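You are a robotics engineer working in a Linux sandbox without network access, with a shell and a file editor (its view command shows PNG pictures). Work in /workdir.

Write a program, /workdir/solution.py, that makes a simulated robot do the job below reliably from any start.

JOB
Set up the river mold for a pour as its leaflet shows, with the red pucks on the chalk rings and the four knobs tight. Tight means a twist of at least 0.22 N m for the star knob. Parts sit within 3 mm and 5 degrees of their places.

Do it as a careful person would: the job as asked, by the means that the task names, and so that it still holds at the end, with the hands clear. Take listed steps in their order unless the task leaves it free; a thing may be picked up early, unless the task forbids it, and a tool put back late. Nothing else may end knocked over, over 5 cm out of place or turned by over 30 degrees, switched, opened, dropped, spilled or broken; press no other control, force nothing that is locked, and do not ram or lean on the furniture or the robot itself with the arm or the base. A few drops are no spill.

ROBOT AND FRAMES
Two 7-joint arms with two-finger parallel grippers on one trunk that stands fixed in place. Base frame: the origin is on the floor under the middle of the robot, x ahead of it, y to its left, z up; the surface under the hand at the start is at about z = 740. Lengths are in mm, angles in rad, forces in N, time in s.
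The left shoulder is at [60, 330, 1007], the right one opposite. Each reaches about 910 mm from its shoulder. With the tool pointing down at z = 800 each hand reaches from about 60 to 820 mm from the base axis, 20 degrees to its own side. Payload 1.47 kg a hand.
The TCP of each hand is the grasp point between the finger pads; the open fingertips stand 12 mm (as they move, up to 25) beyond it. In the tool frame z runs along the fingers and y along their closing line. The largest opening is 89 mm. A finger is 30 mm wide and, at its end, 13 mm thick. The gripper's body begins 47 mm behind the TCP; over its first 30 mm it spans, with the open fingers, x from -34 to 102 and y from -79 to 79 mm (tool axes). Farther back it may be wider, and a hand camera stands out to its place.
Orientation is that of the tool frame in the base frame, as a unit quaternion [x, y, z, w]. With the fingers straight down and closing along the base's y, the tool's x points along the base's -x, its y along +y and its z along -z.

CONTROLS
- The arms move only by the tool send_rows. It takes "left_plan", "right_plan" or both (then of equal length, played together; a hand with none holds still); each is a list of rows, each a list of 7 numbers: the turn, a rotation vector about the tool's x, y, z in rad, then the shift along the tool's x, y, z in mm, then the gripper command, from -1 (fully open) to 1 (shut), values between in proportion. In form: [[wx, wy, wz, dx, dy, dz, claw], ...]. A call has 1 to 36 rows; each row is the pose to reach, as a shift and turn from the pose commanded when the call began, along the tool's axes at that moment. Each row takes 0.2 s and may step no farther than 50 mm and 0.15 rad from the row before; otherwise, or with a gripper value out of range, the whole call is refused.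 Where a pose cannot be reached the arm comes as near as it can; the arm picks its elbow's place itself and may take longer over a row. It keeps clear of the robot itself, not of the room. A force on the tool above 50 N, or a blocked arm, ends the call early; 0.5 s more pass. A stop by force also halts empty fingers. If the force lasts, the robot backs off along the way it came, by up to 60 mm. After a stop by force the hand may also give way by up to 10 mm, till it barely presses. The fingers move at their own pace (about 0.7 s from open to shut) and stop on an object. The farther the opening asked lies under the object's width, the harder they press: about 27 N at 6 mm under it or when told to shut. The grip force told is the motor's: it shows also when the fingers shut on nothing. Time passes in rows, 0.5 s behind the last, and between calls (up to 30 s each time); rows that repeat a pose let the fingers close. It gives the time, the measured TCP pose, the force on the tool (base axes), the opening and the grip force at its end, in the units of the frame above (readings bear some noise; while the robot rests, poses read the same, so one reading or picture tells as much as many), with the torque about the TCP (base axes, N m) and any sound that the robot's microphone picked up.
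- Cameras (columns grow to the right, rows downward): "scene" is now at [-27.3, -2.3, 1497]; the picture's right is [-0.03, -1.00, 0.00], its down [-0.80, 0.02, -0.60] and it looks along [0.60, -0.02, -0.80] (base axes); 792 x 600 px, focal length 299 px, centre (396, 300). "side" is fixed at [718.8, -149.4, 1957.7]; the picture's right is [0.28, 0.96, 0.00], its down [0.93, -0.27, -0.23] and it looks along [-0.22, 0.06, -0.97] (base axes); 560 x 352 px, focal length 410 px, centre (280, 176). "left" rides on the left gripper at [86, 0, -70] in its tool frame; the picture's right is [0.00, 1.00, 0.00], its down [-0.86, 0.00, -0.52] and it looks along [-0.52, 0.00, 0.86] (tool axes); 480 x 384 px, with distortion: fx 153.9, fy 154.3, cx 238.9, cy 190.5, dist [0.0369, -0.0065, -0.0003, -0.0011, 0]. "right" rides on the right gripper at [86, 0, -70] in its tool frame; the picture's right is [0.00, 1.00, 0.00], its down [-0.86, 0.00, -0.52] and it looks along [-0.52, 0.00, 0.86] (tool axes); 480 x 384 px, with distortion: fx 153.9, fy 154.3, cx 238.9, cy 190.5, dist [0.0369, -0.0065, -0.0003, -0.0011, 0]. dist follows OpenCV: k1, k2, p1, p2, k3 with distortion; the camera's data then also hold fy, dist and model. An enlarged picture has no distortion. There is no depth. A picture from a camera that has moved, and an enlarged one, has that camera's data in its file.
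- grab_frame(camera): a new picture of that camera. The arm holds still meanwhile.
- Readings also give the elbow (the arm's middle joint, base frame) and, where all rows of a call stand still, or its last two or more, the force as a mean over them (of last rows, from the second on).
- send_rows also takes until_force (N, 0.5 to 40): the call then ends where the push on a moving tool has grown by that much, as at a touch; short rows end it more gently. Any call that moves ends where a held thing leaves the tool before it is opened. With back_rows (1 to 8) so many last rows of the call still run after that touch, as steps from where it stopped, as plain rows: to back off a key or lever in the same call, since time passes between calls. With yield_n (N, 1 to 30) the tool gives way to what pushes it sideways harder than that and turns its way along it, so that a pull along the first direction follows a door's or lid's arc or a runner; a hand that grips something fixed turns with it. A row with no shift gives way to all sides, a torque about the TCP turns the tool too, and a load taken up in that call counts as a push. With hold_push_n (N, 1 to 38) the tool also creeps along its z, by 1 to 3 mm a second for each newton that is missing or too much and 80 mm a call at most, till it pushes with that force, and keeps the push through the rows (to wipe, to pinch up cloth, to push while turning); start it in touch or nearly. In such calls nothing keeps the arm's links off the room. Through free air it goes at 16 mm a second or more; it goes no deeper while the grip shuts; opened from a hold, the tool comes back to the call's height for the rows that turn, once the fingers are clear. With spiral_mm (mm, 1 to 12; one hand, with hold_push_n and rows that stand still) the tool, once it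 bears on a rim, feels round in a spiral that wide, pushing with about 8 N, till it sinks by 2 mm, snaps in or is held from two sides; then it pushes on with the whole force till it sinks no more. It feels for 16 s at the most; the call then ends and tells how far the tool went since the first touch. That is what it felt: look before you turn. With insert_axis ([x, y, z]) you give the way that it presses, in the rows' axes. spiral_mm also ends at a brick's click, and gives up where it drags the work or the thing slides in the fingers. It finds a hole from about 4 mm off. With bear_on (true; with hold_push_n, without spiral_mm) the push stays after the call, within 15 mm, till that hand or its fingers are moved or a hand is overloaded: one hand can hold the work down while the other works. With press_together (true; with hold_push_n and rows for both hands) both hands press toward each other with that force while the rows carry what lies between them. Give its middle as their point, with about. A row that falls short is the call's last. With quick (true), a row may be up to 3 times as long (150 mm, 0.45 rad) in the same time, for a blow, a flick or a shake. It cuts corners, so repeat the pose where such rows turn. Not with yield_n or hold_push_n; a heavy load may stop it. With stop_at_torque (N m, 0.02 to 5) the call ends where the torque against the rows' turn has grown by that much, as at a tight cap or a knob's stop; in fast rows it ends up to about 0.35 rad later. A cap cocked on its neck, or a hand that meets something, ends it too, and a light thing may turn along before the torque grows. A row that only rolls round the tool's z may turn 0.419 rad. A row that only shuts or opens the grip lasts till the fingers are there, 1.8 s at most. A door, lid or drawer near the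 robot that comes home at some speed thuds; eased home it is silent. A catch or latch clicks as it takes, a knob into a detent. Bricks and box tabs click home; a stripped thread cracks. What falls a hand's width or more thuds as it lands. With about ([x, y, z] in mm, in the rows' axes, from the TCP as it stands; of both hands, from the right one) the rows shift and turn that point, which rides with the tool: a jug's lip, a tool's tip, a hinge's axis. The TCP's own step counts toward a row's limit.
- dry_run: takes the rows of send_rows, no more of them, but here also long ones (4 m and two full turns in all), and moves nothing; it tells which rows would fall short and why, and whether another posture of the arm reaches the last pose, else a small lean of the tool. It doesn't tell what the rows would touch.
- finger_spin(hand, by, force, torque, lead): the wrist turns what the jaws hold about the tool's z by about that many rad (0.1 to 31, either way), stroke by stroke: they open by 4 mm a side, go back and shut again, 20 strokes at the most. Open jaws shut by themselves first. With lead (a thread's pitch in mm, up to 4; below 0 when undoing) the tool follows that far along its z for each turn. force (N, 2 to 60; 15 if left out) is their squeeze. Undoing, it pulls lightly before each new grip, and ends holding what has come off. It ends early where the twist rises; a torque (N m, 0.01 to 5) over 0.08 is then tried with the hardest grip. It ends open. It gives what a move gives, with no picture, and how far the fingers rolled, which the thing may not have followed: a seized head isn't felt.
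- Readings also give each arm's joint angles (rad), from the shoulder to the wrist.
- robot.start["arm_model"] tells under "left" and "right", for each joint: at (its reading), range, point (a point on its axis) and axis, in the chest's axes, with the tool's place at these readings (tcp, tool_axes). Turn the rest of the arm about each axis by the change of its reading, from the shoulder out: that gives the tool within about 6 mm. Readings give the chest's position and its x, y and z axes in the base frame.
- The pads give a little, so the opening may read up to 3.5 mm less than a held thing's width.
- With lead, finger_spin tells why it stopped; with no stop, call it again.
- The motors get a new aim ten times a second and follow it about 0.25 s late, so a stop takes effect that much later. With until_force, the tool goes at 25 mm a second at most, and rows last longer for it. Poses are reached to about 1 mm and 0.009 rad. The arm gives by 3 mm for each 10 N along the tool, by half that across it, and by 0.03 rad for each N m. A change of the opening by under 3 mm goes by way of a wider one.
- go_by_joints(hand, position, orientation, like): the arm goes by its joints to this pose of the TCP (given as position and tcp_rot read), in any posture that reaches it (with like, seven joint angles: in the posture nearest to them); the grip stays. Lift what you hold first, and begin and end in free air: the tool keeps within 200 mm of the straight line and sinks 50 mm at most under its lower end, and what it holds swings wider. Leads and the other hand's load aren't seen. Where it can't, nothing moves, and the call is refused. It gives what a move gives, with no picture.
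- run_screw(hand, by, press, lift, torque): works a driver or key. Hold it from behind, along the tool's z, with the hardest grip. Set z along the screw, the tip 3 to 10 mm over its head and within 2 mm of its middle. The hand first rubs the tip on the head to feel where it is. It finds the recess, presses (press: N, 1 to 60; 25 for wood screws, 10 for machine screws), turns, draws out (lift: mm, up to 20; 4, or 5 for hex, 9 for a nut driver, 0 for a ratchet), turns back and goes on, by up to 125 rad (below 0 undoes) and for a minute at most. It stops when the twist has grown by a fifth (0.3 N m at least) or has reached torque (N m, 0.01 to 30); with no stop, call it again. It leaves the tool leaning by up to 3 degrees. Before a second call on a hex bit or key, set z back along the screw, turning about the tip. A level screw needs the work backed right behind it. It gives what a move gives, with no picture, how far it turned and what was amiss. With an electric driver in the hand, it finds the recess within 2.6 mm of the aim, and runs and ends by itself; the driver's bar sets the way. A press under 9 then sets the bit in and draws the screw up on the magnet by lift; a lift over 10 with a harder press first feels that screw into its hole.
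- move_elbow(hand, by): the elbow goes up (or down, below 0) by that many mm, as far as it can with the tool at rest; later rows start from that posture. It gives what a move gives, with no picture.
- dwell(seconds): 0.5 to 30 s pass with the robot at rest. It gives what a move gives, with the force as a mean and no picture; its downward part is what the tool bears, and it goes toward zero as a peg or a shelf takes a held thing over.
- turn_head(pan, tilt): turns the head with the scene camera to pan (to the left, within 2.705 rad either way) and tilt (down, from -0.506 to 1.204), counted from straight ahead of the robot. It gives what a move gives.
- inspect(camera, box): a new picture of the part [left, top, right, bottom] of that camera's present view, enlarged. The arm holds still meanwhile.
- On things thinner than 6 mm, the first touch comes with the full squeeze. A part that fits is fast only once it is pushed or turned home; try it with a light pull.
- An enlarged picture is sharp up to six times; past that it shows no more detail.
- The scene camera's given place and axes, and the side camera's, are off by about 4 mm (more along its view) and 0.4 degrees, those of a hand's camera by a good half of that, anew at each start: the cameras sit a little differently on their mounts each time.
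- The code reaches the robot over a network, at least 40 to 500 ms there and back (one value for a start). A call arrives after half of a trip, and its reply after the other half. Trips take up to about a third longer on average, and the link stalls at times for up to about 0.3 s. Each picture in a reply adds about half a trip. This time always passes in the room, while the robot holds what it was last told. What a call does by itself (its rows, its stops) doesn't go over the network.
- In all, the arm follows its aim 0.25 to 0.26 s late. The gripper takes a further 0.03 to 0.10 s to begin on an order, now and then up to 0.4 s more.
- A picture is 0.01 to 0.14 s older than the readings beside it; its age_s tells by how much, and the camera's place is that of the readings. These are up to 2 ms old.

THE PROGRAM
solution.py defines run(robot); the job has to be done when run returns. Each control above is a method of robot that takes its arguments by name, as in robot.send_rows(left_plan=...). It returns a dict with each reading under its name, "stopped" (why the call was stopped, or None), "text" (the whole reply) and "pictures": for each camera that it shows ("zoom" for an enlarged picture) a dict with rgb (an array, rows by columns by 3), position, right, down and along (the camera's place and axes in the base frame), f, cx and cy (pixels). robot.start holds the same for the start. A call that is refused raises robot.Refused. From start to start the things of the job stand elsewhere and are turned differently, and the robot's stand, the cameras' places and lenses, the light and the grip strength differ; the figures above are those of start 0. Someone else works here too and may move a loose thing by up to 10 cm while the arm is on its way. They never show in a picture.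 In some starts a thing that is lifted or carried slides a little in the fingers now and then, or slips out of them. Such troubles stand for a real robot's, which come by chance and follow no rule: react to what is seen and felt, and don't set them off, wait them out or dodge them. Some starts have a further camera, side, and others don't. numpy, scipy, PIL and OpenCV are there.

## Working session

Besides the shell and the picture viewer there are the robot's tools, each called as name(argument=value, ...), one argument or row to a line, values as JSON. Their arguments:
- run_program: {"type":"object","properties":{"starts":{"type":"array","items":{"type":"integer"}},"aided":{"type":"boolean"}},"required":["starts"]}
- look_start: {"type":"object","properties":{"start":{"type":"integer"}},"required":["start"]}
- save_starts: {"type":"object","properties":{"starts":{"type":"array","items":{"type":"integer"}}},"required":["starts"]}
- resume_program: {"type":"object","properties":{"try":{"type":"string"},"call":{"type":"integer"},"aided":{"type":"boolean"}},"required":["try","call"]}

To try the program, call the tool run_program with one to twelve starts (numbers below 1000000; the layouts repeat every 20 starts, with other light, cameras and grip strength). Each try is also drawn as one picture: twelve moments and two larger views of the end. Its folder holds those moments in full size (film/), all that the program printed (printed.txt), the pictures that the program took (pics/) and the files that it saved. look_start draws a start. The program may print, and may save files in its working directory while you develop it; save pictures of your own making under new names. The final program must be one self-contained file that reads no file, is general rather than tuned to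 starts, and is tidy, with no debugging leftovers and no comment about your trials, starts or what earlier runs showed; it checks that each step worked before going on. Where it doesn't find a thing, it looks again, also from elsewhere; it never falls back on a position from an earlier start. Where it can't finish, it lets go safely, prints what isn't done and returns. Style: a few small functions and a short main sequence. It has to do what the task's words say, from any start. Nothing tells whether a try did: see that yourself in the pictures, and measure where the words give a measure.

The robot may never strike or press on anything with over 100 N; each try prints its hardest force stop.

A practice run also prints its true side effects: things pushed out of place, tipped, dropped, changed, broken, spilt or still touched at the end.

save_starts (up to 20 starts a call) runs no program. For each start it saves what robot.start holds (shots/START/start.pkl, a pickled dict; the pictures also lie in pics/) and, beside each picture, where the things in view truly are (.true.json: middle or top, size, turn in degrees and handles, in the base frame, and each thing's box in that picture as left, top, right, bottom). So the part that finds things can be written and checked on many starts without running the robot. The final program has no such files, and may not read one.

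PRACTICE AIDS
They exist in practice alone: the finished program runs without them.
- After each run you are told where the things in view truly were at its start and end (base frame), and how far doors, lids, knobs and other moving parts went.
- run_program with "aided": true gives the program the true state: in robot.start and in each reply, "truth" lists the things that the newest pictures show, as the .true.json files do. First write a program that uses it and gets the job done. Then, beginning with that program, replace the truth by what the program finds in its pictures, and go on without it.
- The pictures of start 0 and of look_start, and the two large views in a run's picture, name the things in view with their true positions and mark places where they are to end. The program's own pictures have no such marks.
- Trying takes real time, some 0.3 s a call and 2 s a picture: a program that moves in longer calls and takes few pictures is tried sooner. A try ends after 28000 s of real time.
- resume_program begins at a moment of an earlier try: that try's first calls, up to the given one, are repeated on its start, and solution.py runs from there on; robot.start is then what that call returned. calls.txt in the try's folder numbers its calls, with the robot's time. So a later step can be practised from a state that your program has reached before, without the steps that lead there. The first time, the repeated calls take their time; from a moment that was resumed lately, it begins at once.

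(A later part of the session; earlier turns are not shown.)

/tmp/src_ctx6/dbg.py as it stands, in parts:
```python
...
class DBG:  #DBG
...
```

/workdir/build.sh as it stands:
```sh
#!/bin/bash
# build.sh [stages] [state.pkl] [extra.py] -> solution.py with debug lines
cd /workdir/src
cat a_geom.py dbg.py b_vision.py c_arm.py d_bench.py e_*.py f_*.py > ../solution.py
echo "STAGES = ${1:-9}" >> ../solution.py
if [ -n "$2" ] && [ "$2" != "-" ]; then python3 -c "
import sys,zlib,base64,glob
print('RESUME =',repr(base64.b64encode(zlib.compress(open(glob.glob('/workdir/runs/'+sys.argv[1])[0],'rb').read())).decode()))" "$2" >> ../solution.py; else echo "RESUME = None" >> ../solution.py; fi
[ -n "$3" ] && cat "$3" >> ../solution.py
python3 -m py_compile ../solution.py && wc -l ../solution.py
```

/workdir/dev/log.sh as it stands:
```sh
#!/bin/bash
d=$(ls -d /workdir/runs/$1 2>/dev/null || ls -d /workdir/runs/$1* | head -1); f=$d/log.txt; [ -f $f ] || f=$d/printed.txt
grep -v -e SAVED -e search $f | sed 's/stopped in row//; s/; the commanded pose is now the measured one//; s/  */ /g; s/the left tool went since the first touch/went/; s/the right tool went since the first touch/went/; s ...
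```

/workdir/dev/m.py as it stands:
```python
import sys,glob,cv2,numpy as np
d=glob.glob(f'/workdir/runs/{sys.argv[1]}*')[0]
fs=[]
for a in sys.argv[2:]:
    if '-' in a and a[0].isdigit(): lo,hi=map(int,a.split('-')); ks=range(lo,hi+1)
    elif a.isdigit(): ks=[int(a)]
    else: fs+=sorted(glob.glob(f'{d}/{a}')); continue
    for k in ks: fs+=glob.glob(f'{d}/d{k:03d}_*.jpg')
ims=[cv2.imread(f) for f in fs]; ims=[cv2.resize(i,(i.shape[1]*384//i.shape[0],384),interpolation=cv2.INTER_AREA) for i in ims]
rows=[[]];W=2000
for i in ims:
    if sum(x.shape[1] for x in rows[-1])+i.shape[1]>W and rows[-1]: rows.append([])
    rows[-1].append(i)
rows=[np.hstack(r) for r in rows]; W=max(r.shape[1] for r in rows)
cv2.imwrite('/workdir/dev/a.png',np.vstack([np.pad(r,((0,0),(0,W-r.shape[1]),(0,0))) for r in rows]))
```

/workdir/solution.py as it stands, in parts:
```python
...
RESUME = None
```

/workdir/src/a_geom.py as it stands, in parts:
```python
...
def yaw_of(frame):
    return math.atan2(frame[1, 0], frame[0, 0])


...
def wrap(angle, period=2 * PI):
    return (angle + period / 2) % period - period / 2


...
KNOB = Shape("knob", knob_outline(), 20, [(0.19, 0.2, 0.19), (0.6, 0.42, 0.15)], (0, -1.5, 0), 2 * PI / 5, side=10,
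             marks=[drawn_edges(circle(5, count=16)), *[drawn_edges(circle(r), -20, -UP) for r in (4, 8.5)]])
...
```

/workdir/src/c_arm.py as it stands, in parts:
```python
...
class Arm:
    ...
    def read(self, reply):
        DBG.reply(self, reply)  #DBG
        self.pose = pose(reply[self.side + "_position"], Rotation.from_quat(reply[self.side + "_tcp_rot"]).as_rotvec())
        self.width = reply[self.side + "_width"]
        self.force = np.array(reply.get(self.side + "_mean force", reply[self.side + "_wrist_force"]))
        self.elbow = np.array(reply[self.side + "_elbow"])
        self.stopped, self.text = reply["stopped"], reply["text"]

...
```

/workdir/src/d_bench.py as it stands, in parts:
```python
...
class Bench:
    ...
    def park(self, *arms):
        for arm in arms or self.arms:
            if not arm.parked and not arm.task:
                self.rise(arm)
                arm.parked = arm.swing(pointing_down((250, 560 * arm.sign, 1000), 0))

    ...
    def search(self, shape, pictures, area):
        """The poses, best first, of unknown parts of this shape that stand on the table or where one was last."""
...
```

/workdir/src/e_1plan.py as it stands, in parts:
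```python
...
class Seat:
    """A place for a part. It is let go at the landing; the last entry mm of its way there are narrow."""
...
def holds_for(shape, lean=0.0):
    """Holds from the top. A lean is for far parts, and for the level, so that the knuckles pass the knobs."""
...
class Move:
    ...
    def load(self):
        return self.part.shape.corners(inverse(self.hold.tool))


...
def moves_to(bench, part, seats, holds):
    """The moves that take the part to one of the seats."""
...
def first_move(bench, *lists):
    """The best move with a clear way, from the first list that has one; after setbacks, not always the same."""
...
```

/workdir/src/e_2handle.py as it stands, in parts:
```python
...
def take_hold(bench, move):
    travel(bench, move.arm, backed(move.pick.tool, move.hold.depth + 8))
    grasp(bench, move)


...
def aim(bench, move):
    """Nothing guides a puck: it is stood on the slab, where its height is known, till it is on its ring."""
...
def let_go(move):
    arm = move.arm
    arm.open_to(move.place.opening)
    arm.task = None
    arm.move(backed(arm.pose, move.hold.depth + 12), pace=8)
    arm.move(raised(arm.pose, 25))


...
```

```bash
cd /workdir; dev/log.sh 025_start45 | grep -E "check|review (long|short)|MOVE|TROUBLE" | head -22 | cut -c1-170; echo; dev/log.sh 025_start49 | grep -E "review long|(check|MOVE|sight|watch).*" | grep -E -A7 "review long|MOVE long wall right \[ 636" | grep -v -E "puck|bar|knob" | tail -32 | cut -c1-150; dev/log.sh 025_start43 | grep -E "review long" | cut -c1-150
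```

```text
[53s #31] MOVE long wall left [471.38 157.46 784. ] 0.0 -> [398.36 -79.97 797. ] 2.8
[110s #61] check 0.82 0.82 moved [-0.2 0. -0. -0. 1.7 0.9] 19 off [-0.2 0.2 -0.8 -0.7 1.9 -1.9] at [398.61 -79.76 796.22]
[110s #61] MOVE long wall left [506.33 114.29 784. ] 0.0 -> [530.36 -79.74 797. ] 5.4
[145s #90] check 0.84 0.84 moved [ 0. -0.4 -0.5 0. 0.9 -0.9] 29 off [-0.5 -0.3 -0.7 0.9 -1. 1.8] at [530.68 -80.28 796.3 ]
[145s #90] MOVE short wall left [679.13 364.98 784. ] 0.0 -> [464.12 56.15 797. ] 2.6
[248s #180] TROUBLE a short wall does not go into its place
[270s #202] review long wall seated 0.77 0.77 [ 0.7 -0.6 0. 0. 0. 1.5]
[270s #202] review long wall seated 0.81 0.81 [ 0.3 0.9 0. 0. 0. -2.3]
[270s #202] review short wall loose 0.89 0.89 [ 0. -0. 0. 0. 0. 0.]
[270s #202] MOVE short wall left [473.75 213.42 784. ] 0.0 -> [464.12 56.15 797. ] 2.6
[316s #238] check 0.85 0.85 moved [ 0.1 0.1 -0.6 0. -8.7 -0.4] 89 off [ 0.5 0.3 0. 3. -11.1 -1.7] at [463.6 55.89 797.05]
[316s #238] MOVE short wall left [678.95 364.57 783.97] 0.01 -> [ 464.59 -215.85 797. ] 3.5
[355s #268] check 0.84 0.84 moved [ 0.1 0.3 -0.2 -0. -1.5 -1.1] 99 off [-0.2 0.2 -0.7 1.7 -3.1 -0.6] at [ 464.39 -215.7 796.26]
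[355s #268] MOVE slab right [ 516.09 -379.08 762. ] 0.0 -> [446.96 -79.88 781. ] 4.5
[394s #299] check 0.70 0.70 moved [ 0.2 0.1 -0.4 -0.1 -1.6 -2.2] 109 off [-0.2 0.7 -0.1 7.8 3.5 -0.5] at [447.63 -79.72 780.89]
[394s #299] MOVE drag slab right [447.63 -79.72 781. ] 0.0 -> [425.44 -79.92 781. ] 3.0
[412s #310] check 0.70 0.70 moved [-0.2 -0.2 -0.2 -0. 0.5 -0.2] 113 off [ 1.1 2.7 -0.2 -0. 0.5 0.5] at [428.14 -81.06 780.78]
[412s #310] MOVE slab right [ 455.95 -284.63 762. ] 0.0 -> [481.76 -79.82 781. ] 9.3
[422s #319] TROUBLE a slab is not where it was
[426s #322] review long wall seated 0.81 0.81 [ 0.6 -0.8 -0.2 100. 0.1 1.4]
[426s #322] review long wall seated 0.81 0.81 [-0.3 0.6 -0. 0. 0. -2.7]
[426s #322] review short wall seated 0.99 0.99 [ 0.8 -0.1 -0. 0. 0. 2.8]

[297s #222] review long wall seated 0.58 0.58 [-0.4 -2.7 0. 0. 0. -6.1]
[297s #222] review long wall seated 0.88 0.88 [-0.3 -1. -0. 0. 0. 0.3]
[297s #222] MOVE slab right [ 652.65 -425.24 762. ] 0.0 -> [ 583.17 -129.83 781. ] 4.9
[312s #228] sight slab 0.74 [-0.1 1. 0. 0. 0. 2. ] 70
[317s #230] sight slab 0.75 [-0. -1.4 0. 0. 0. -0.1] 71
[326s #237] watch 0.66 0.70 moved [0.3 0.3 1.2 0. 1.7 4.1] 73 off [ 0.6 0.2 103.9 0.3 -1.1 0.2]
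[330s #241] watch 0.76 0.76 moved [ 0.1 0.1 -0.8 0.1 0.7 -1.2] 75 off [ 0.5 -0.7 44.4 1. -0. -1.8]
[334s #245] watch 0.73 0.73 moved [ 0.1 -0.2 -0.1 0. 0.6 2.8] 77 off [ 0.2 -1. 0.9 -1.5 -0.9 8.6]
[337s #251] check 0.73 0.73 moved [-0.2 -0.2 -0.5 -0. 1.8 -0.9] 79 off [-0. -1.2 0.4 -1.6 0.9 7.7] at [ 584.39 -129.86 781.39]
--
[358s #269] review long wall seated 0.63 0.63 [ 0. -0.1 0. 0. 0. 0.6]
[358s #269] review long wall seated 0.9 0.9 [-0.2 -0.9 0. 0. 0. 0.5]
[380s #283] watch 0.82 0.82 moved [-0.5 -0.5 1.4 -0. 0. -0. ] 87 off [ 0.4 0.8 83.2 1.8 1.9 4.2]
[384s #287] watch 0.83 0.83 moved [ 0.1 0.4 -0.2 0.1 -0. 0. ] 89 off [-0. -0.4 22. 0.6 -0.8 -3.4]
[387s #291] watch 0.86 0.86 moved [ 0.1 -0.2 0.3 -0. -0. 0. ] 91 off [ 0.9 -0.7 -0. -1.4 -1.3 -3.2]
[389s #295] watch 0.87 0.87 moved [-0. 0. -0. 0. -0. 0.] 93 off [ 0.8 -0.6 0.1 -3.2 -2.9 -3.3]
--
[559s #480] review long wall seated 0.6 0.6 [-0.3 -2.6 0. 0. 0. -6.8]
[559s #480] review long wall seated 0.88 0.88 [-0.2 -1. 0. 0. 0. 0.2]
[559s #480] MOVE long wall right [ 634.71 -130.17 797. ] 0.0 -> [ 631.77 -129.76 797. ] 16.1
[565s #486] sight long wall 0.93 [0.1 3.3 0. 0. 0. 4.5] 158
[568s #488] sight long wall 0.9 [ 0.6 -0.4 0. 0. 0. 0.6] 159
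[572s #493] watch 0.75 0.75 moved [-1. 0.4 0.4 0. 1.3 -1.1] 161 off [ 0.4 -0.6 0.6 -1.7 2. -1.7]
[576s #499] check 0.79 0.79 moved [-0.3 0.2 -0.9 0. -0.8 0.8] 163 off [ 0. -0.4 -0.3 -1.7 1.3 -1. ] at [ 632.16 -129.72 796.71]
--
[1454s #764] review long wall seated 0.61 0.6 [ -0.5 -4. -0.2 100. 0. 0.8]
[1454s #764] review long wall seated 0.9 0.89 [-0.2 -1. 0. 0. 0. 0.4]
[1454s #764] MOVE long wall right [ 636.17 -130.25 796.78] 0.1 -> [ 631.77 -129.76 797. ] 16.1
[1460s #770] sight long wall 0.6 [ 0.4 5.1 -0.5 -0. -0.3 -2.8] 248
[1464s #772] sight long wall 0.89 [-0.4 0.2 -0. 0. 0.2 2.1] 249
[1468s #777] watch 0.77 0.77 moved [ 0.8 0.6 -0.2 -0. 3.5 0.9] 251 off [ 0. 0.5 -0.1 11.5 1. -1.8]
[1472s #783] check 0.78 0.78 moved [ 0.1 -0.2 -0.1 0. -0.6 0.8] 253 off [ 0.1 0.3 -0.1 11.5 0.4 -1. ] at [ 631.42 -129.66 796.89]
[402s #295] review long wall seated 0.65 0.65 [ 0. -9.1 -0.2 100. -0.2 -3. ]
[402s #295] review long wall seated 0.87 0.87 [ 0.1 -0.3 0. 0. 0. -0.1]
[446s #327] review long wall seated 0.73 0.73 [-0.2 0.2 0. 0. 0. 0.3]
[446s #327] review long wall seated 0.86 0.86 [ 0.1 -0.4 0. 0. 0. -0.1]
[632s #507] review long wall seated 0.72 0.72 [-0.2 0.2 -0. 0. 0. 0.2]
[632s #507] review long wall seated 0.85 0.85 [ 0.2 -0.3 0. 0. 0. -0.3]
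[1527s #751] review long wall seated 0.76 0.75 [-0.2 0.2 0. 0. 0. 0.1]
[1527s #751] review long wall seated 0.86 0.84 [ 0.2 -0.3 -0. 0. 0. -0.2]
```

```bash
cd /workdir; dev/log.sh 025_start45 | sed -n '/#202\] MOVE/,/#238\] check/p' | cut -c1-150; python3 dev/m.py 025_start45 37 45 69 ; ls runs/025_start45/pics | sed -n '60,80p'
```

```text
[270s #202] MOVE short wall left [473.75 213.42 784. ] 0.0 -> [464.12 56.15 797. ] 2.6
[279s #207] sight short wall 0.84 [-1. -0.4 0. 0. 0. -2.6] 76
[283s #209] sight short wall 0.78 [1.2 0.7 0. 0. 0. 1.7] 77
[286s #212] at grasp [-0.4 0. 1.2 -2.1 1.9 2.7]
[288s #213] width 11.9
[293s #216] watch 0.55 0.60 moved [ 0.4 -0. 1. -0. -23.7 0.9] 79 off [ 0.8 -0.6 111.3 2.5 -18.7 5.6]
[298s #220] watch 0.58 0.70 moved [-1.4 -0.1 -0.8 -0. 21.9 -0.9] 81 off [-1.2 1. 49.9 -6.5 16.6 -4.6]
[301s #224] > left 1 (left hand): touch [-0.1, 0.7, 1.3] [-0.02, -0.08, 0.06]
[301s #224] watch 0.72 0.72 moved [ 0. 0.1 -0. 0. -0.3 0.4] 83 off [-2. 1.4 43.4 -5.9 17.8 -4.2]
[308s #228] watch 0.81 0.81 moved [-0.1 0. 0.1 0. 1.1 -1.2] 85 off [ 0.7 -0.5 9.9 3.6 -0.9 -0.7]
[311s #232] > left 1 (left hand): touch [-0.5, 0.5, 0.7] [0.01, -0.08, -0.01]
[311s #232] watch 0.85 0.85 moved [ 0.1 -0. 0.1 0. -3.3 -0.5] 87 off [ 0.4 0.2 0.6 3. -2.4 -1.3]
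[316s #238] check 0.85 0.85 moved [ 0.1 0.1 -0.6 0. -8.7 -0.4] 89 off [ 0.5 0.3 0. 3. -11.1 -1.7] at [463.6 55.89 797.05]
068_zoom.png
069_zoom.json
069_zoom.png
074_zoom.json
074_zoom.png
075_zoom.json
075_zoom.png
076_zoom.json
076_zoom.png
081_zoom.json
081_zoom.png
083_zoom.json
083_zoom.png
092_zoom.json
092_zoom.png
093_zoom.json
093_zoom.png
094_zoom.json
094_zoom.png
096_zoom.json
096_zoom.png
```

View /workdir/dev/a.png

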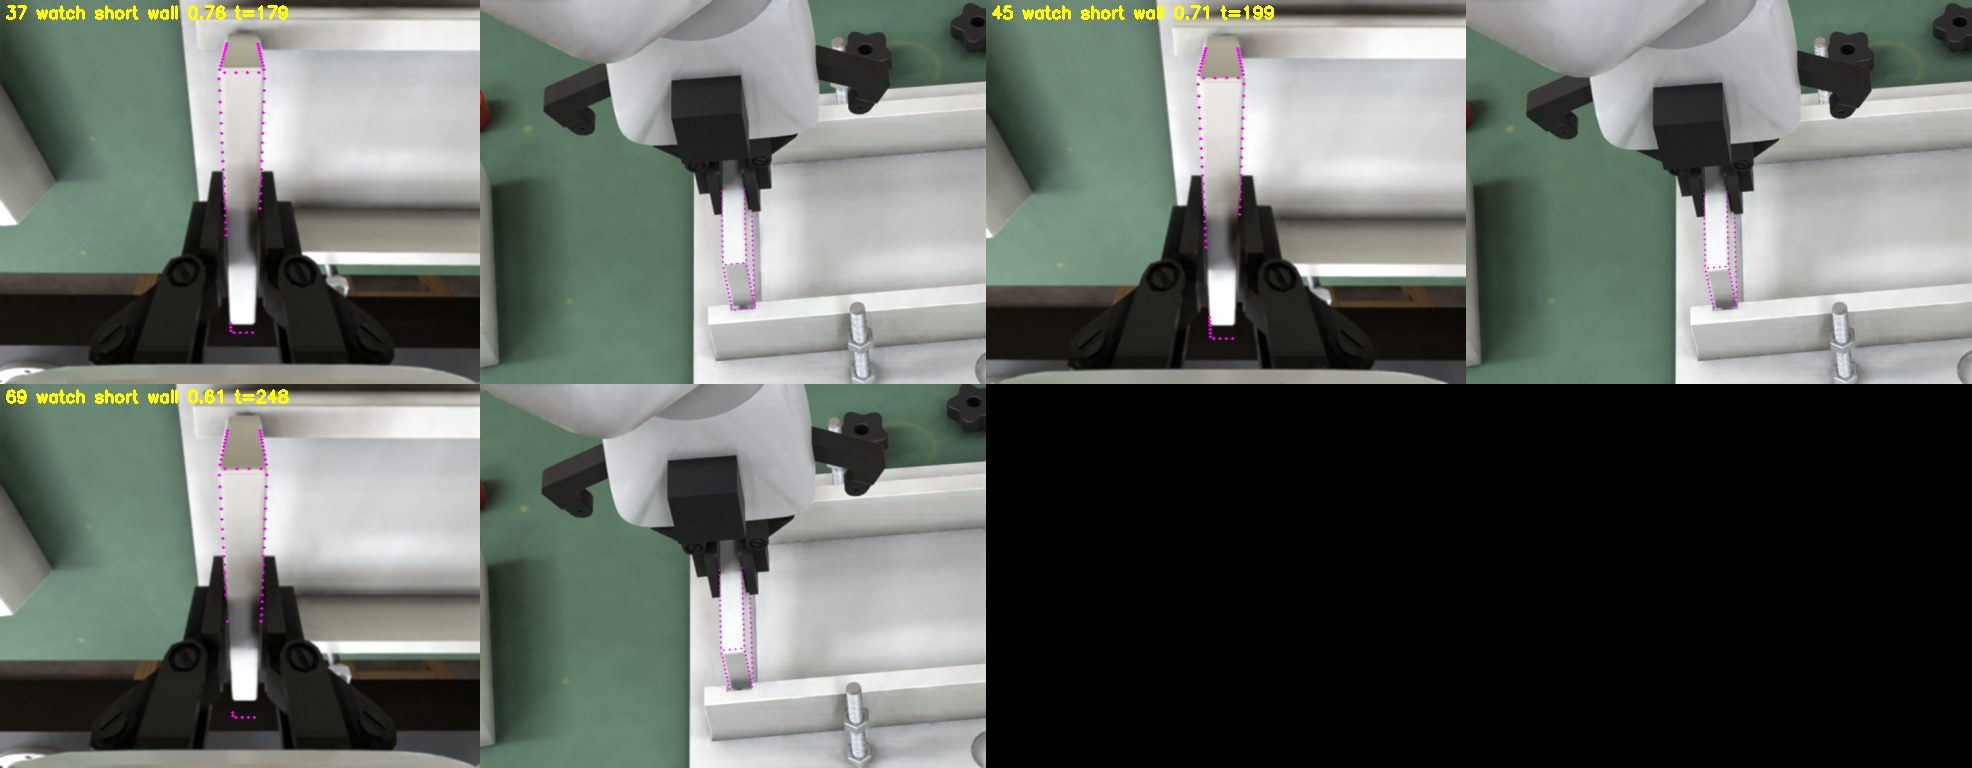

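```bash
cd /workdir; cat > dev/ins.py <<'EOF'
import sys,glob,re,collections
c=collections.defaultdict(list)
for d in sorted(glob.glob('/workdir/runs/'+sys.argv[1]+'*')):
    cur=None
    for l in open(d+'/log.txt'):
        m=re.search(r'MOVE (drag )?([a-z ]+) (left|right)',l)
        if m: cur=None if m[1] else [m[2],0,d[-2:]]
        elif cur and '] watch' in l: cur[1]+=1
        elif cur and ('] check' in l or 'does not go' in l): c[cur[0]].append(cur[1]); cur=None
for k,v in c.items(): print(k,sorted(collections.Counter(v).items()))
EOF
python3 dev/ins.py 025; python3 dev/ins.py 017; ls -d runs/025_start43/d*_watch.jpg | head -0; dev/log.sh 025_start43 | sed -n '/#295\] MOVE/q;p' | grep -E "MOVE|check|review|sight" | tail -18 | cut -c1-150
```

```text
long wall [(1, 4), (3, 15), (4, 1), (5, 8)]
short wall [(3, 10), (4, 2), (5, 13), (7, 2), (19, 1)]
slab [(3, 25)]
puck [(3, 1), (4, 11), (5, 21), (6, 12), (7, 5), (9, 1)]
clamp bar [(3, 18), (5, 6)]
knob [(3, 49), (4, 1), (5, 5)]
level [(3, 8), (5, 4)]
long wall [(3, 10), (5, 3)]
short wall [(3, 9), (5, 4)]
slab [(3, 9), (5, 1)]
puck [(3, 3), (4, 12), (6, 7), (8, 1)]
clamp bar [(3, 7), (5, 3)]
knob [(3, 16), (5, 5)]
level [(3, 2), (5, 1), (7, 1)]
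[395s #288] sight slab 0.78 [-0.1 3. 0. 0. 0. 10.3] 93
[395s #288] check 0.80 0.80 moved [-0.1 -0.6 -0.2 -0.1 -2.2 -0.5] 95 off [-0.2 2.4 -0.2 -0.1 -2.2 9.8] at [499.58 -79.61 780.82]
[402s #295] review long wall seated 0.65 0.65 [ 0. -9.1 -0.2 100. -0.2 -3. ]
[402s #295] review long wall seated 0.87 0.87 [ 0.1 -0.3 0. 0. 0. -0.1]
[402s #295] review short wall seated 0.93 0.93 [-0.9 0. 0. 0. 0. -0.8]
[402s #295] review short wall seated 0.99 0.99 [-2.3 -0. 0. 0. 0. 2.3]
[402s #295] review slab seated 0.78 0.76 [ 0.1 -0. 0. 0. 0. -2.7]
[402s #295] review puck loose 0.97 0.97 [-0.2 -0.2 -0. 0. 0. -0. ]
[402s #295] review puck loose 0.98 0.98 [-0. 0.1 0. 0. 0. -0. ]
[402s #295] review puck loose 0.99 0.99 [0. 0. 0. 0. 0. 0.]
[402s #295] review puck loose 0.97 0.97 [ 0. 0. -0. 0. 0. 0.]
[402s #295] review clamp bar loose 0.9 0.9 [-0. 0. 0. 0. 0. 0.5]
[402s #295] review clamp bar loose 0.8 0.8 [ 0. -0. -0. 0. 0. -0.8]
[402s #295] review knob loose 0.77 0.77 [-0. 0.1 -0. 0. 0. 3.4]
[402s #295] review knob loose 0.78 0.78 [-0.1 0.1 0. 0. 0. 4.9]
[402s #295] review knob loose 0.77 0.77 [-0.1 0. -0. 0. 0. 5.2]
[402s #295] review knob loose 0.75 0.75 [-0. 0.1 0. 0. 0. 3.7]
[402s #295] review level loose 0.79 0.79 [-0. 0. 0. 0. 0. -0.]
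```

```bash
cd /workdir; dev/log.sh 025_start43 | grep -A6 "#295\] MOVE" | cut -c1-150; for d in runs/025*; do dev/log.sh $(basename $d) | grep -E "review [a-z ]+ seated" | tr -d '[]' | awk -v d=$d '{n=NF; x=$(n-5); y=$(n-4); s=$(n-6); if (s<0.55 || (x*x+y*y)>4) print substr(d,15), $0}'; done
```

```text
[402s #295] MOVE long wall right [539.1 -79.96 796.78] 0.1 -> [530.25 -79.46 797. ] 16.1
[409s #301] sight long wall 0.97 [-0.4 1.7 -0.2 0. 0.4 4.4] 96
[412s #303] sight long wall 1.0 [ 0.3 1.2 -0.1 0. -0.1 -1. ] 97
[416s #306] at grasp [ 1.6 -1.6 -1.7 1.9 0. 1.9]
[417s #307] width 12.3
[418s #308] > right 3 (right hand): touch [-1.6, -0.2, 4.1] [0.02, 0.13, 0.05]
[418s #308] watch 0.83 0.83 moved [-0.4 -0.3 -1.7 0. 2.3 0.7] 99 off [ 0.3 -3.4 -0.2 47.7 0.4 -0.1]
40 257s #186 review short wall seated 0.98 0.98  2.2 -0.2 0. 0. 0. 1.4
40 411s #291 review short wall seated 0.96 0.96 3.2 0.3 0. 0. 0. 0.8
40 604s #469 review short wall seated 0.96 0.96  3.2 0.4 -0. 0. 0. 0.8
40 1515s #733 review short wall seated 0.96 0.96 3.2 0.3 0. 0. 0. 1.1
43 402s #295 review long wall seated 0.65 0.65  0. -9.1 -0.2 100. -0.2 -3. 
43 402s #295 review short wall seated 0.99 0.99 -2.3 -0. 0. 0. 0. 2.3
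49 297s #222 review long wall seated 0.58 0.58 -0.4 -2.7 0. 0. 0. -6.1
49 559s #480 review long wall seated 0.6 0.6 -0.3 -2.6 0. 0. 0. -6.8
49 1454s #764 review long wall seated 0.61 0.6  -0.5 -4. -0.2 100. 0. 0.8
```

```bash
cd /workdir; grep -h -E "spin" runs/025*/log.txt | sed 's/.*\] //' | sed 's/[0-9]\+\.[0-9]\+/N/g; s/[0-9]\+/N/g' | sort | uniq -c; grep -h -B1 "\] spin" runs/025_start41/log.txt | cut -c1-420 | head -12; cat runs/025_start48/printed.txt; head -5 runs/025_start41/calls.txt | cut -c1-200; grep -h -o "twist[^,;|]*" runs/025*/log.txt | sort | uniq -c | sort -k1,1nr | head -20
```

```text
     96 None
     48 the twist at the wrist rose to the torque asked for
[707s #532]    > right fingers rolled: 17.453 | strokes: 7 [-0.1, -0.3, -0.2] [0.01, -0.01, 0.01]
[707s #532] spin [425.2  95.3 853.5] None
[767s #533]    > right fingers rolled: 15.708 | strokes: 6 [-0.1, -0.8, 0.5] [0.01, -0.01, -0.01]
[767s #533] spin [424.5  96.6 852.5] None
[801s #534]    > right fingers rolled: 4.974 | strokes: 4 | stopped: the twist at the wrist rose to the torque asked for [0.4, 1.0, 0.0] [0.0, 0.0, 0.03]
[801s #534] spin [424.9  96.5 852.5] the twist at the wrist rose to the torque asked for
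--
[901s #566]    > left fingers rolled: 19.897 | strokes: 7 [0.6, 0.2, 0.6] [0.01, 0.01, 0.01]
[901s #566] spin [424.6 -56.7 854.1] None
[962s #567]    > left fingers rolled: 15.708 | strokes: 6 [-0.1, -0.2, 0.1] [-0.01, 0.02, 0.0]
[962s #567] spin [424.7 -54.4 852.2] None
[986s #568]    > left fingers rolled: 2.339 | strokes: 3 | stopped: the twist at the wrist rose to the torque asked for [0.6, -0.4, -0.2] [-0.01, -0.01, 0.01]
Trying again: a hand was stopped on its way.
Trying again: a hand was stopped as it rose.
Trying again: a knob did not come along with the hand.
Trying again: a hand was stopped as it rose.
Trying again: a hand was stopped as it rose.
Trying again: a hand was stopped on its way.
1 1.2 s turn_head
2 1.4 s grab_frame
3 4.7 s go_by_joints
4 6.8 s go_by_joints
5 8.7 s go_by_joints
     48 twist at the wrist rose to the torque asked for
      9 twist at the wrist rose to the torque asked for [0.1
      7 twist at the wrist rose to the torque asked for [0.0
      3 twist at the wrist rose to the torque asked for [-0.3
      3 twist at the wrist rose to the torque asked for [-0.5
      3 twist at the wrist rose to the torque asked for [0.2
      3 twist at the wrist rose to the torque asked for [0.3
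      3 twist at the wrist rose to the torque asked for [0.5
      2 twist at the wrist rose to the torque asked for [-0.7
      2 twist at the wrist rose to the torque asked for [-0.9
      2 twist at the wrist rose to the torque asked for [1.0
      1 twist at the wrist rose to the torque asked for [-0.1
      1 twist at the wrist rose to the torque asked for [-0.2
      1 twist at the wrist rose to the torque asked for [-0.4
      1 twist at the wrist rose to the torque asked for [-0.6
      1 twist at the wrist rose to the torque asked for [-0.8
      1 twist at the wrist rose to the torque asked for [-1.1
      1 twist at the wrist rose to the torque asked for [-1.2
      1 twist at the wrist rose to the torque asked for [0.4
      1 twist at the wrist rose to the torque asked for [0.6
```

View /workdir/runs/025_start48/film.png

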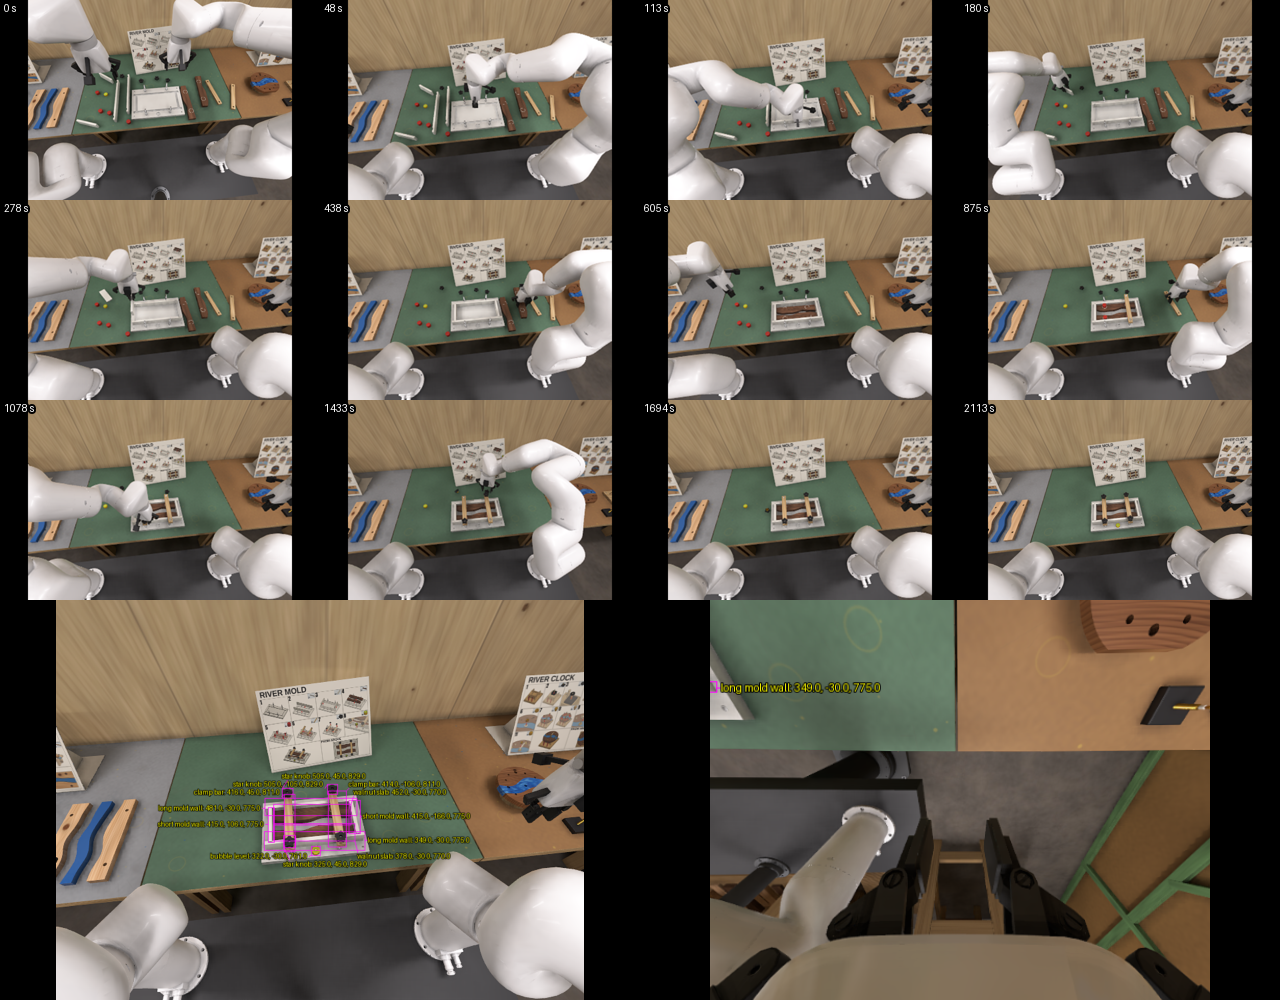

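```bash
cd /workdir; head -30 src/x1.py src/x2.py src/x4.py | cut -c1-170; cat src/x3.py | cut -c1-200; ls runs/025_start41/state* | tail -3; tail -3 runs/025_start41/calls.txt; grep SAVED runs/025_start41/log.txt | tail -4
```

```text
==> src/x1.py <==
def run(robot):
    b = Bench(robot); b.find_plate(); b.calibrate(); b.survey(list(KIT))
    arm = b.arms[0]
    arm.swing(pointing_down(b.mold[:3,3]+(0,0,150), PI/2*-1))
    arm.move(pointing_down(b.mold[:3,3]+(0,0,110), PI/2*-1))
    rng=np.random.default_rng(0)
    def meas():
        ps=[arm.look(b.plate.corners(10))]; p0=arm.pose; b.register(arm,ps); return p0
    meas(); ref=arm.pose
    for mode in range(3):
      for i in range(10):
        before=arm.pose
        d=np.r_[rng.normal(size=2)*.8,0,0,0,rng.normal()*.003] if mode<2 else np.zeros(6)
        if mode==0: arm.rows([d])
        else: arm.rows([d*.5+[0,0,-8,0,0,0],d+[0,0,-8,0,0,0],d+[0,0,-4,0,0,0],d])
        rd=arm.pose; p0=meas()
        DBG.say(mode,'asked',six(d),'err',six(offset(before,arm.pose)-d),'camread',six(offset(arm.pose,p0)),'tcpread',six(offset(arm.pose,rd)))
      p=b.head_view(b.plate.corners(25)); f,q=fit(PLATE,b.mold,(1,1,1,.003,.003,.003),[p],b.solids(b.plate)); DBG.say('head',six(offset(b.mold,f)),q)

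==> src/x2.py <==
def run(robot):
    b = Bench(robot); b.find_plate(); b.calibrate(); b.survey(list(KIT))
    seed = int(abs(robot.start['right_position'][0] * 10 + robot.start['left_position'][1] * 1000)); rng = np.random.default_rng(seed)
    stage = {552: 0, 540: 1, 714: 2, 505: 4, 559: 5, 507: 0}.get(int([t for t in robot.start["truth"] if "long" in t["name"]][0]["centre"][0]), 0); DBG.say('STAGE', stage
    for shape in list(KIT)[:stage]: fill_seats(b, shape)
    shapes = list(KIT)[stage:]; rng.shuffle(shapes); k = 0
    for shape in shapes + (shapes if stage >= 1 else []) + ([KNOB] if stage >= 4 else []):
      try:
        picks = [(st.cost + h.cost, p, st) for arm in b.arms for p in b.parts if p.shape is shape and p.seat is None for h in holds_for(shape, 0) for st in stances(b, arm
        if not picks: continue
        _, p, st = min(picks, key=lambda e: e[0]); mv = Move(p, st, st, None); arm = mv.arm
        pick_up(b, mv); b.rise(arm, mv.load)
        t = rng.uniform(0.5, 1.1) if rng.random() < 0.6 else rng.uniform(0, 0.5)
        site = p.frame[:2, 3] * (1 - t) + t * b.mold[:2, 3] + rng.normal(size=2) * 25
        x, y = site - arm.shoulder[:2]
        goal = pointing_down((*site, 0), math.atan2(y, x) + rng.uniform(-2, 2)); goal = b.aloft(goal, mv.load)
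        goal = raised(goal, 10) @ pose(turn=(rng.uniform(-.45, .45), rng.uniform(-.1, .1) * (1 if shape.half[0] > 30 else 7), 0))
        arm.swing(goal)
        d = rng.normal(size=2); d = d / norm(d) * rng.uniform(3, 25)
        plan = [[0, 0, 0, d[0] * i, d[1] * i, 0, 1 if i < 2 else -1] for i in range(1, 6)]
        arm.opening = OPEN
        arm.read(robot.send_rows(**{arm.side + '_plan': plan})); arm.open_to(OPEN)
        b.parts.remove(p); site = arm.pose[:3, 3]
        pics = b.look_around(site)
        truth = robot.grab_frame(camera='scene').get('truth', [])
        r2 = DBG.truth
        data = dict(shape=shape.name, site=site, truth=truth, pics=[dict(vars(q), image=q.image.astype(np.float16)) for q in pics], things=[(t.shape.name, t.frame) for t 
        pickle.dump(data, open(f'drop_{k}.pkl', 'wb')); k += 1
        DBG.say('DROP', shape.name, site, [(t['centre'], t['tilt']) for t in truth if shape.name.split()[-1] in t['name']])
        near = [t for t in truth if shape.name.split()[0].replace('long', 'long') in t['name'] or shape.name in t['name']]

==> src/x4.py <==

def run(robot):
    bench = Bench(robot); bench.find_plate(); bench.calibrate()
    arm = bench.arms[1]
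    home = pointing_down(bench.mold[:3, 3] + (0, 0, 110), 1.5)
    arm.swing(home)
    cmd = home.copy()
    rng = np.random.default_rng(1)
    out = []
    for i in range(40):
        tgt = nudged(home, np.r_[rng.uniform(-1, 1, 3) * 4, rng.normal(size=3) * 0.003])
        step = offset(cmd, tgt)
        arm.rows([step / 2, step])
        cmd = nudged(cmd, step)
        a = offset(cmd, arm.pose)
        p = arm.look(bench.plate.corners(8))
        b = offset(cmd, arm.pose)
        frame, share = fit(PLATE, bench.mold, (2, 2, 2, .006, .006, .006), [p], bench.solids(bench.plate))
        c = offset(cmd, bench.mold @ inverse(frame) @ arm.pose)
        out.append(np.r_[six(a), six(b), six(c)])
    np.save('e.npy', np.array(out))

_lift, _seats_for, _run = lift, seats_for, run
DROPS = {}
FINISH.pop(KNOB)
def seats_for(bench, shape):
    s = _seats_for(bench, shape)
    return [Seat(x.landing, x.entry, play=(5, 5, 5)) for x in s] if shape is KNOB else s
def lift(move):
    _lift(move); bench = DBG.bench
    shape, arm, rng = move.part.shape, move.arm, DBG.rng
    if DROPS.get(shape) and move.seat and move.seat.entry and tilt_of(move.pick.frame) == 0 and (shape not in (KNOB, PUCK) or rng.random() < 0.75):
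        DROPS[shape] -= 1
        bench.rise(arm, move.load)
        share = rng.uniform(0, 0.85) * (rng.random() < 0.75)
        if not shape.is_long and arm.pose[0, 3] < bench.mold[0, 3] - 70: share = max(share, 0.5)
        arm.swing(arm.between(arm.pose, bench.aloft(move.place.tool, move.load), share) @ pose(turn=rng.normal(size=3) * 0.08))
        arm.open_to(OPEN); DBG.say('DROP', shape.name, round(share, 2), arm.pose[:3, 3]); arm.open_to(0)
        raise Trouble('dropped on purpose')
_take_stock = Bench.take_stock
def take_stock(self):
    DBG.bench = self; _take_stock(self)
    for t in self.robot.grab_frame(camera='scene').get('truth', []):
        if 4 < t['tilt'] and not (t['tilt'] > 176 and 'wall' in t['name']): DBG.say('   TRUTH', t['name'], t['centre'], t['yaw'], 'tilt', t['tilt'])
Bench.take_stock = take_stock
def run(robot):
    DBG.rng = np.random.default_rng(int(abs(robot.start['right_position'][0] * 10 + robot.start['left_position'][1] * 1000)))
    if not RESUME:
        for s in KIT: DROPS[s] = int(DBG.rng.random() < 0.5) + (s is KNOB) + (s is LEVEL and DBG.rng.random() < 0.5)
    _run(robot)
_check = check
def check(bench, move):
    _check(bench, move)
    if move.part.shape is SLAB and not empty_seats(bench, SLAB) and not DROPS.get('lean') and DBG.rng.random() < 0.3:
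        DROPS['lean'] = 1
        wall = [p for p in bench.parts if p.shape is LONG_WALL][DBG.rng.integers(2)]
        home = wall.frame
        m = first_move(bench, [moves_to(bench, wall, [Seat(wall.frame)], holds_for(LONG_WALL))])
        if m:
            take_hold(bench, m)
            m.arm.move(wall.frame @ pose((0, 0, -42.5), (0.2, 0, 0)) @ flat(z=44) @ m.hold.tool, pace=2)
            let_go(m); wall.frame = home; DBG.say('DROP (lean) wall', home[:3, 3])
runs/025_start41/state_636.pkl
runs/025_start41/state_681.pkl
runs/025_start41/state_99.pkl
679 1422.8 s inspect
680 1423.1 s inspect
681 1423.5 s inspect
[990s #571] SAVED knob 573
[1180s #603] SAVED knob 605
[1367s #634] SAVED level 636
[1423s #679] SAVED end 681
```

```bash
cd /workdir; cat > src/x5.py <<'EOF'

def run(robot):
    bench = DBG.load(robot, RESUME)
    for part in [p for p in bench.parts if p.shape is KNOB]:
        move = first_move(bench, [moves_to(bench, part, [Seat(part.frame)], holds_for(KNOB))])
        take_hold(bench, move); arm = move.arm; out = []; y0 = yaw_of(arm.pose)
        for i in range(9):
            r = robot.send_rows(**{arm.side + '_plan': [[0, 0, 0.012, 0, 0, 0, 1]] * 4}); arm.read(r)
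            out.append((round(wrap(y0 - yaw_of(arm.pose)), 3), r[arm.side + '_ft_torque'][2]))
        print(part.frame[:2, 3].round(), out)
        let_go(move)
    bench.park()
EOF
./build.sh 9 025_start41/state_681.pkl x5.py
```

```text
1732 ../solution.py
```

resume_program(
  try="025_start41",
  call=681,
)

```text
start 41: the program crashed; ended at 1317 s after 24 calls; force stops 1, the hardest at 50 N; side effects: none; picture: runs/026_start41/film.png
truly, at the start (base frame, mm): long mold wall middle [540.0, 229.0, 762.0], turned 7.0 degrees; short mold wall middle [483.0, 425.0, 762.0], turned -3.0 degrees; walnut slab middle [524.0, -208.0, 751.0], turned -2.0 degrees; clamp bar middle [494.0, -381.0, 748.0], turned 85.0 degrees; long mold wall middle [561.0, 314.0, 762.0], turned 10.0 degrees; short mold wall middle [736.0, 442.0, 762.0], turned -156.0 degrees; walnut slab middle [539.0, -292.0, 751.0], turned -180.0 degrees; clamp bar middle [622.0, -506.0, 748.0], turned -48.0 degrees; hold-down puck middle [396.0, 450.0, 751.0], turned -164.0 degrees; hold-down puck middle [555.0, 506.0, 751.0], turned 45.0 degrees; hold-down puck middle [604.0, 400.0, 751.0], turned 73.0 degrees; hold-down puck middle [410.0, 519.0, 751.0], turned 51.0 degrees; bubble level middle [592.0, 452.0, 747.0], turned -160.0 degrees; star knob middle [706.0, 169.0, 750.0], turned 2.0 degrees; star knob middle [702.0, 82.0, 750.0], turned 45.0 degrees; star knob middle [699.0, -91.0, 750.0], turned -153.0 degrees
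truly, at the end (base frame, mm): long mold wall middle [584.0, 20.0, 776.0], turned 90.0 degrees; short mold wall middle [515.0, -116.0, 775.0], turned -90.0 degrees; walnut slab middle [550.0, 21.0, 770.0], turned 90.0 degrees; clamp bar middle [515.0, -54.0, 811.0], turned 90.0 degrees; long mold wall middle [449.0, 20.0, 775.0], turned -90.0 degrees; short mold wall middle [515.0, 157.0, 775.0], turned 90.0 degrees; walnut slab middle [478.0, 21.0, 770.0], turned -90.0 degrees; clamp bar middle [515.0, 94.0, 811.0], turned 90.0 degrees; hold-down puck middle [470.0, 96.0, 792.0], turned 146.0 degrees; hold-down puck middle [560.0, 95.0, 792.0], turned -5.0 degrees; hold-down puck middle [557.0, -57.0, 792.0], turned 23.0 degrees; hold-down puck middle [472.0, -55.0, 792.0], turned -19.0 degrees; bubble level middle [423.0, 20.0, 761.0], turned 140.0 degrees; star knob middle [425.0, -55.0, 830.0], turned 22.0 degrees; star knob middle [605.0, 95.0, 829.0], turned 137.0 degrees; star knob middle [425.0, 95.0, 829.0], turned -153.0 degrees
[604.  96.] [(0.006, -0.11), (0.02, -0.17), (0.03, -0.16), (0.042, -0.18), (0.052, 0.26), (0.058, 0.03), (0.072, 0.1), (0.084, 0.36), (0.096, 0.36)]
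Traceback (most recent call last):
  File "solution.py", line 1726, in run
    take_hold(bench, move); arm = move.arm; out = []; y0 = yaw_of(arm.pose)
    ~~~~~~~~~^^^^^^^^^^^^^
  File "solution.py", line 1461, in take_hold
    grasp(bench, move)
    ~~~~~^^^^^^^^^^^^^
  File "solution.py", line 1443, in grasp
    sight(bench, arm, part, 3.0)
    ~~~~~^^^^^^^^^^^^^^^^^^^^^^^
  File "solution.py", line 1434, in sight
    raise Trouble(f"a {part.shape.name} is not where it was")
<run_path>.Trouble: a knob is not where it was
```

```bash
cd /workdir; cat > dev/pk.py <<'EOF'
import re,glob,numpy as np
T={40:([(478,-79),(552,-80)],[(557,-155),(471,-154),(559,-5),(470,-5)]),41:([(550,19),(478,21)],[(470,96),(559,95),(558,-55),(471,-54)]),
42:([(429,-29),(502,-30)],[(419,-105),(509,-105),(509,45),(419,46)]),43:([(500,-80),(428,-80)],[(509,-5),(510,-156),(420,-156),(421,-6)]),
44:([(550,-30),(478,-29)],[(558,-105),(470,-105),(559,44),(470,45)]),45:([(502,-81),(428,-81)],[(418,-155),(509,-155),(421,-6),(509,-6)]),
46:([(551,-180),(478,-179)],[(470,-104),(560,-255),(470,-255),(560,-104)]),47:([(600,-130),(528,-131)],[(520,-206),(609,-205),(521,-56),(609,-55)]),
48:([(452,-30),(378,-30)],[(460,45),(369,44),(370,-104),(460,-105)]),49:([(600,-130),(528,-130)],[(610,-205),(610,-54),(520,-55),(522,-204)]),
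50:([(478,-30),(551,-30)],[(560,44),(471,-105),(560,-106),(472,45)]),51:([(502,20),(429,21)],[(510,95),(422,97),(510,-54),(421,-54)])}
num=lambda s:np.array([float(x) for x in s.split()])
for s,(sl,pk) in T.items():
    L=open(f'/workdir/runs/025_start{s}/log.txt').read().split('\n')
    X=round((sl[0][0]+sl[1][0])/2/5)*5; Y=round((sl[0][1]+sl[1][1])/20)*10
    mold=num(re.search(r'mold \[(.*?)\]',[l for l in L if '] mold' in l][0])[1])[:2]; print(s,'mold err',(mold-(X,Y)).round(1),end=' | ')
    cur=None
    for l in L:
        if 'MOVE' in l: cur='puck' in l
        if cur and '] aim' in l: aim=num(re.findall(r'\[(.*?)\]',l)[-1])
        if cur and '] check' in l:
            at=num(re.findall(r'\[(.*?)\]',l)[-1])
            if at[2]<800: continue
            t=min(pk,key=lambda p:np.hypot(*(p-at[:2]))); off=num(re.search(r'off \[(.*?)\]',l)[1])
            nom=np.array([X+44.8*np.sign(t[0]-X),Y+75*np.sign(t[1]-Y)])
            print('aim %.1f chk %.1f true-nom %s true-chk %s'%(np.hypot(*aim[:2]),np.hypot(*off[:2]),(t-nom).round(1),(t-at[:2]+mold-(X,Y)).round(1)),end=' | ')
    print()
EOF
python3 dev/pk.py | sed 's/  */ /g; s/\[ /[/g; s/ \]/]/g; s/true-//g'
```

```text
40 mold err [-0.8 1.2] | aim 0.6 chk 1.5 nom [-2.8 0.] chk [-0.7 0.] | aim 0.3 chk 0.8 nom [-0.8 0.] chk [-0. 0.7] | aim 1.0 chk 0.4 nom [-0.2 0.] chk [-0.6 -0.1] | aim 1.2 chk 1.1 nom [0.8 1.] chk [-0.1 -0.4] | 
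41 mold err [-0.2 0.9] | aim 0.9 chk 0.9 nom [0.8 1.] chk [-0.5 0.4] | aim 0.9 chk 1.0 nom [-0.2 1.] chk [0.5 -0.1] | aim 0.9 chk 0.8 nom [-0.8 0.] chk [-0.4 -0.1] | aim 1.4 chk 1.1 nom [-1.8 0.] chk [-0.2 0.2] | 
42 mold err [-0.6 0.6] | aim 0.7 chk 1.1 nom [-1.2 1.] chk [-0.2 0.5] | aim 0.7 chk 0.6 nom [-0.8 0.] chk [-0.5 0.5] | aim 0.3 chk 0.7 nom [-0.8 0.] chk [-0.4 0.1] | aim 0.6 chk 0.9 nom [-1.2 0.] chk [-0.2 -0.3] | 
43 mold err [-0.8 0.6] | aim 0.3 chk 0.5 nom [-0.2 -1.] chk [-0.1 -0.5] | aim 0.9 chk 1.3 nom [0.2 -1.] chk [0.2 0.3] | aim 1.2 chk 0.9 nom [0.8 -1.] chk [-0.2 0.] | aim 0.6 chk 0.5 nom [-0.8 0.] chk [-0.3 0.2] | 
44 mold err [-0.4 -0.1] | aim 0.3 chk 0.8 nom [-1.8 0.] chk [-0.7 0.4] | aim 0.5 chk 1.0 nom [-0.8 -1.] chk [0.5 -0.2] | aim 0.9 chk 0.6 nom [-0.2 0.] chk [-1. 0.2] | aim 0.9 chk 1.0 nom [-0.2 0.] chk [0.5 0.5] | 
45 mold err [-0.6 0.2] | aim 0.6 chk 0.5 nom [-0.8 0.] chk [-0.7 0.2] | aim 1.2 chk 1.7 nom [-2.2 0.] chk [-0.9 0.4] | aim 0.6 chk 0.6 nom [-0.8 -1.] chk [-0.7 -0.] | aim 0.9 chk 0.8 nom [0.8 -1.] chk [0. -0.2] | 
46 mold err [0.3 -0.2] | aim 0.3 chk 0.6 nom [0.2 1.] chk [-0.2 0.6] | aim 0.5 chk 0.7 nom [0.2 0.] chk [-0.8 0.3] | aim 0.4 chk 0.4 nom [-0.2 1.] chk [0. 0.7] | aim 0.7 chk 0.3 nom [-0.2 0.] chk [-0.3 0.2] | 
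47 mold err [0.8 -0.1] | aim 0.6 chk 0.9 nom [-0.8 0.] chk [-0.8 0.2] | aim 0.3 chk 0.3 nom [-0.8 0.] chk [-0.3 -0.3] | aim 0.9 chk 1.6 nom [0.8 -1.] chk [-0.3 0.6] | aim 1.2 chk 2.6 nom [-0.2 -1.] chk [-2.9 0.6] | aim 1.0 chk 3.0 nom [-0.2 -1.] chk [-3.3 0.8] | aim 0.2 chk 0.6 nom [-0.2 -1.] chk [-0.8 0.2] | 
48 mold err [-0.4 0.6] | aim 1.0 chk 1.2 nom [-0.2 1.] chk [-0.3 0.1] | aim 0.8 chk 1.5 nom [-1.2 -1.] chk [-0.2 -0.] | aim 0.7 chk 0.1 nom [0.2 0.] chk [-0.2 0.] | aim 0.5 chk 0.8 nom [0.2 0.] chk [0.9 0.3] | 
49 mold err [0.8 0.1] | aim 1.3 chk 1.2 nom [0.2 1.] chk [-0.4 -0.2] | aim 0.9 chk 0.8 nom [-0.2 0.] chk [-0.5 0.5] | aim 1.2 chk 1.5 nom [1.8 1.] chk [0.3 0.6] | aim 0.1 chk 0.9 nom [0.2 0.] chk [0.6 -0.2] | 
50 mold err [-0. -0.] | aim 0.8 chk 1.8 nom [1.8 0.] chk [-0.1 0.3] | aim 1.0 chk 1.1 nom [0.2 -1.] chk [0.3 -0.1] | aim 0.8 chk 0.5 nom [0.8 0.] chk [-0. 0.] | aim 0.3 chk 0.8 nom [0.2 -1.] chk [-0.2 -0.6] | 
51 mold err [0.6 0.3] | aim 0.8 chk 0.5 nom [0.8 1.] chk [0. 0.4] | aim 0.5 chk 1.8 nom [1.8 2.] chk [0.2 0.4] | aim 0.6 chk 0.6 nom [0.2 0.] chk [0.4 0.6] | aim 0.7 chk 0.7 nom [0.2 1.] chk [-0.2 0.5] | 
```

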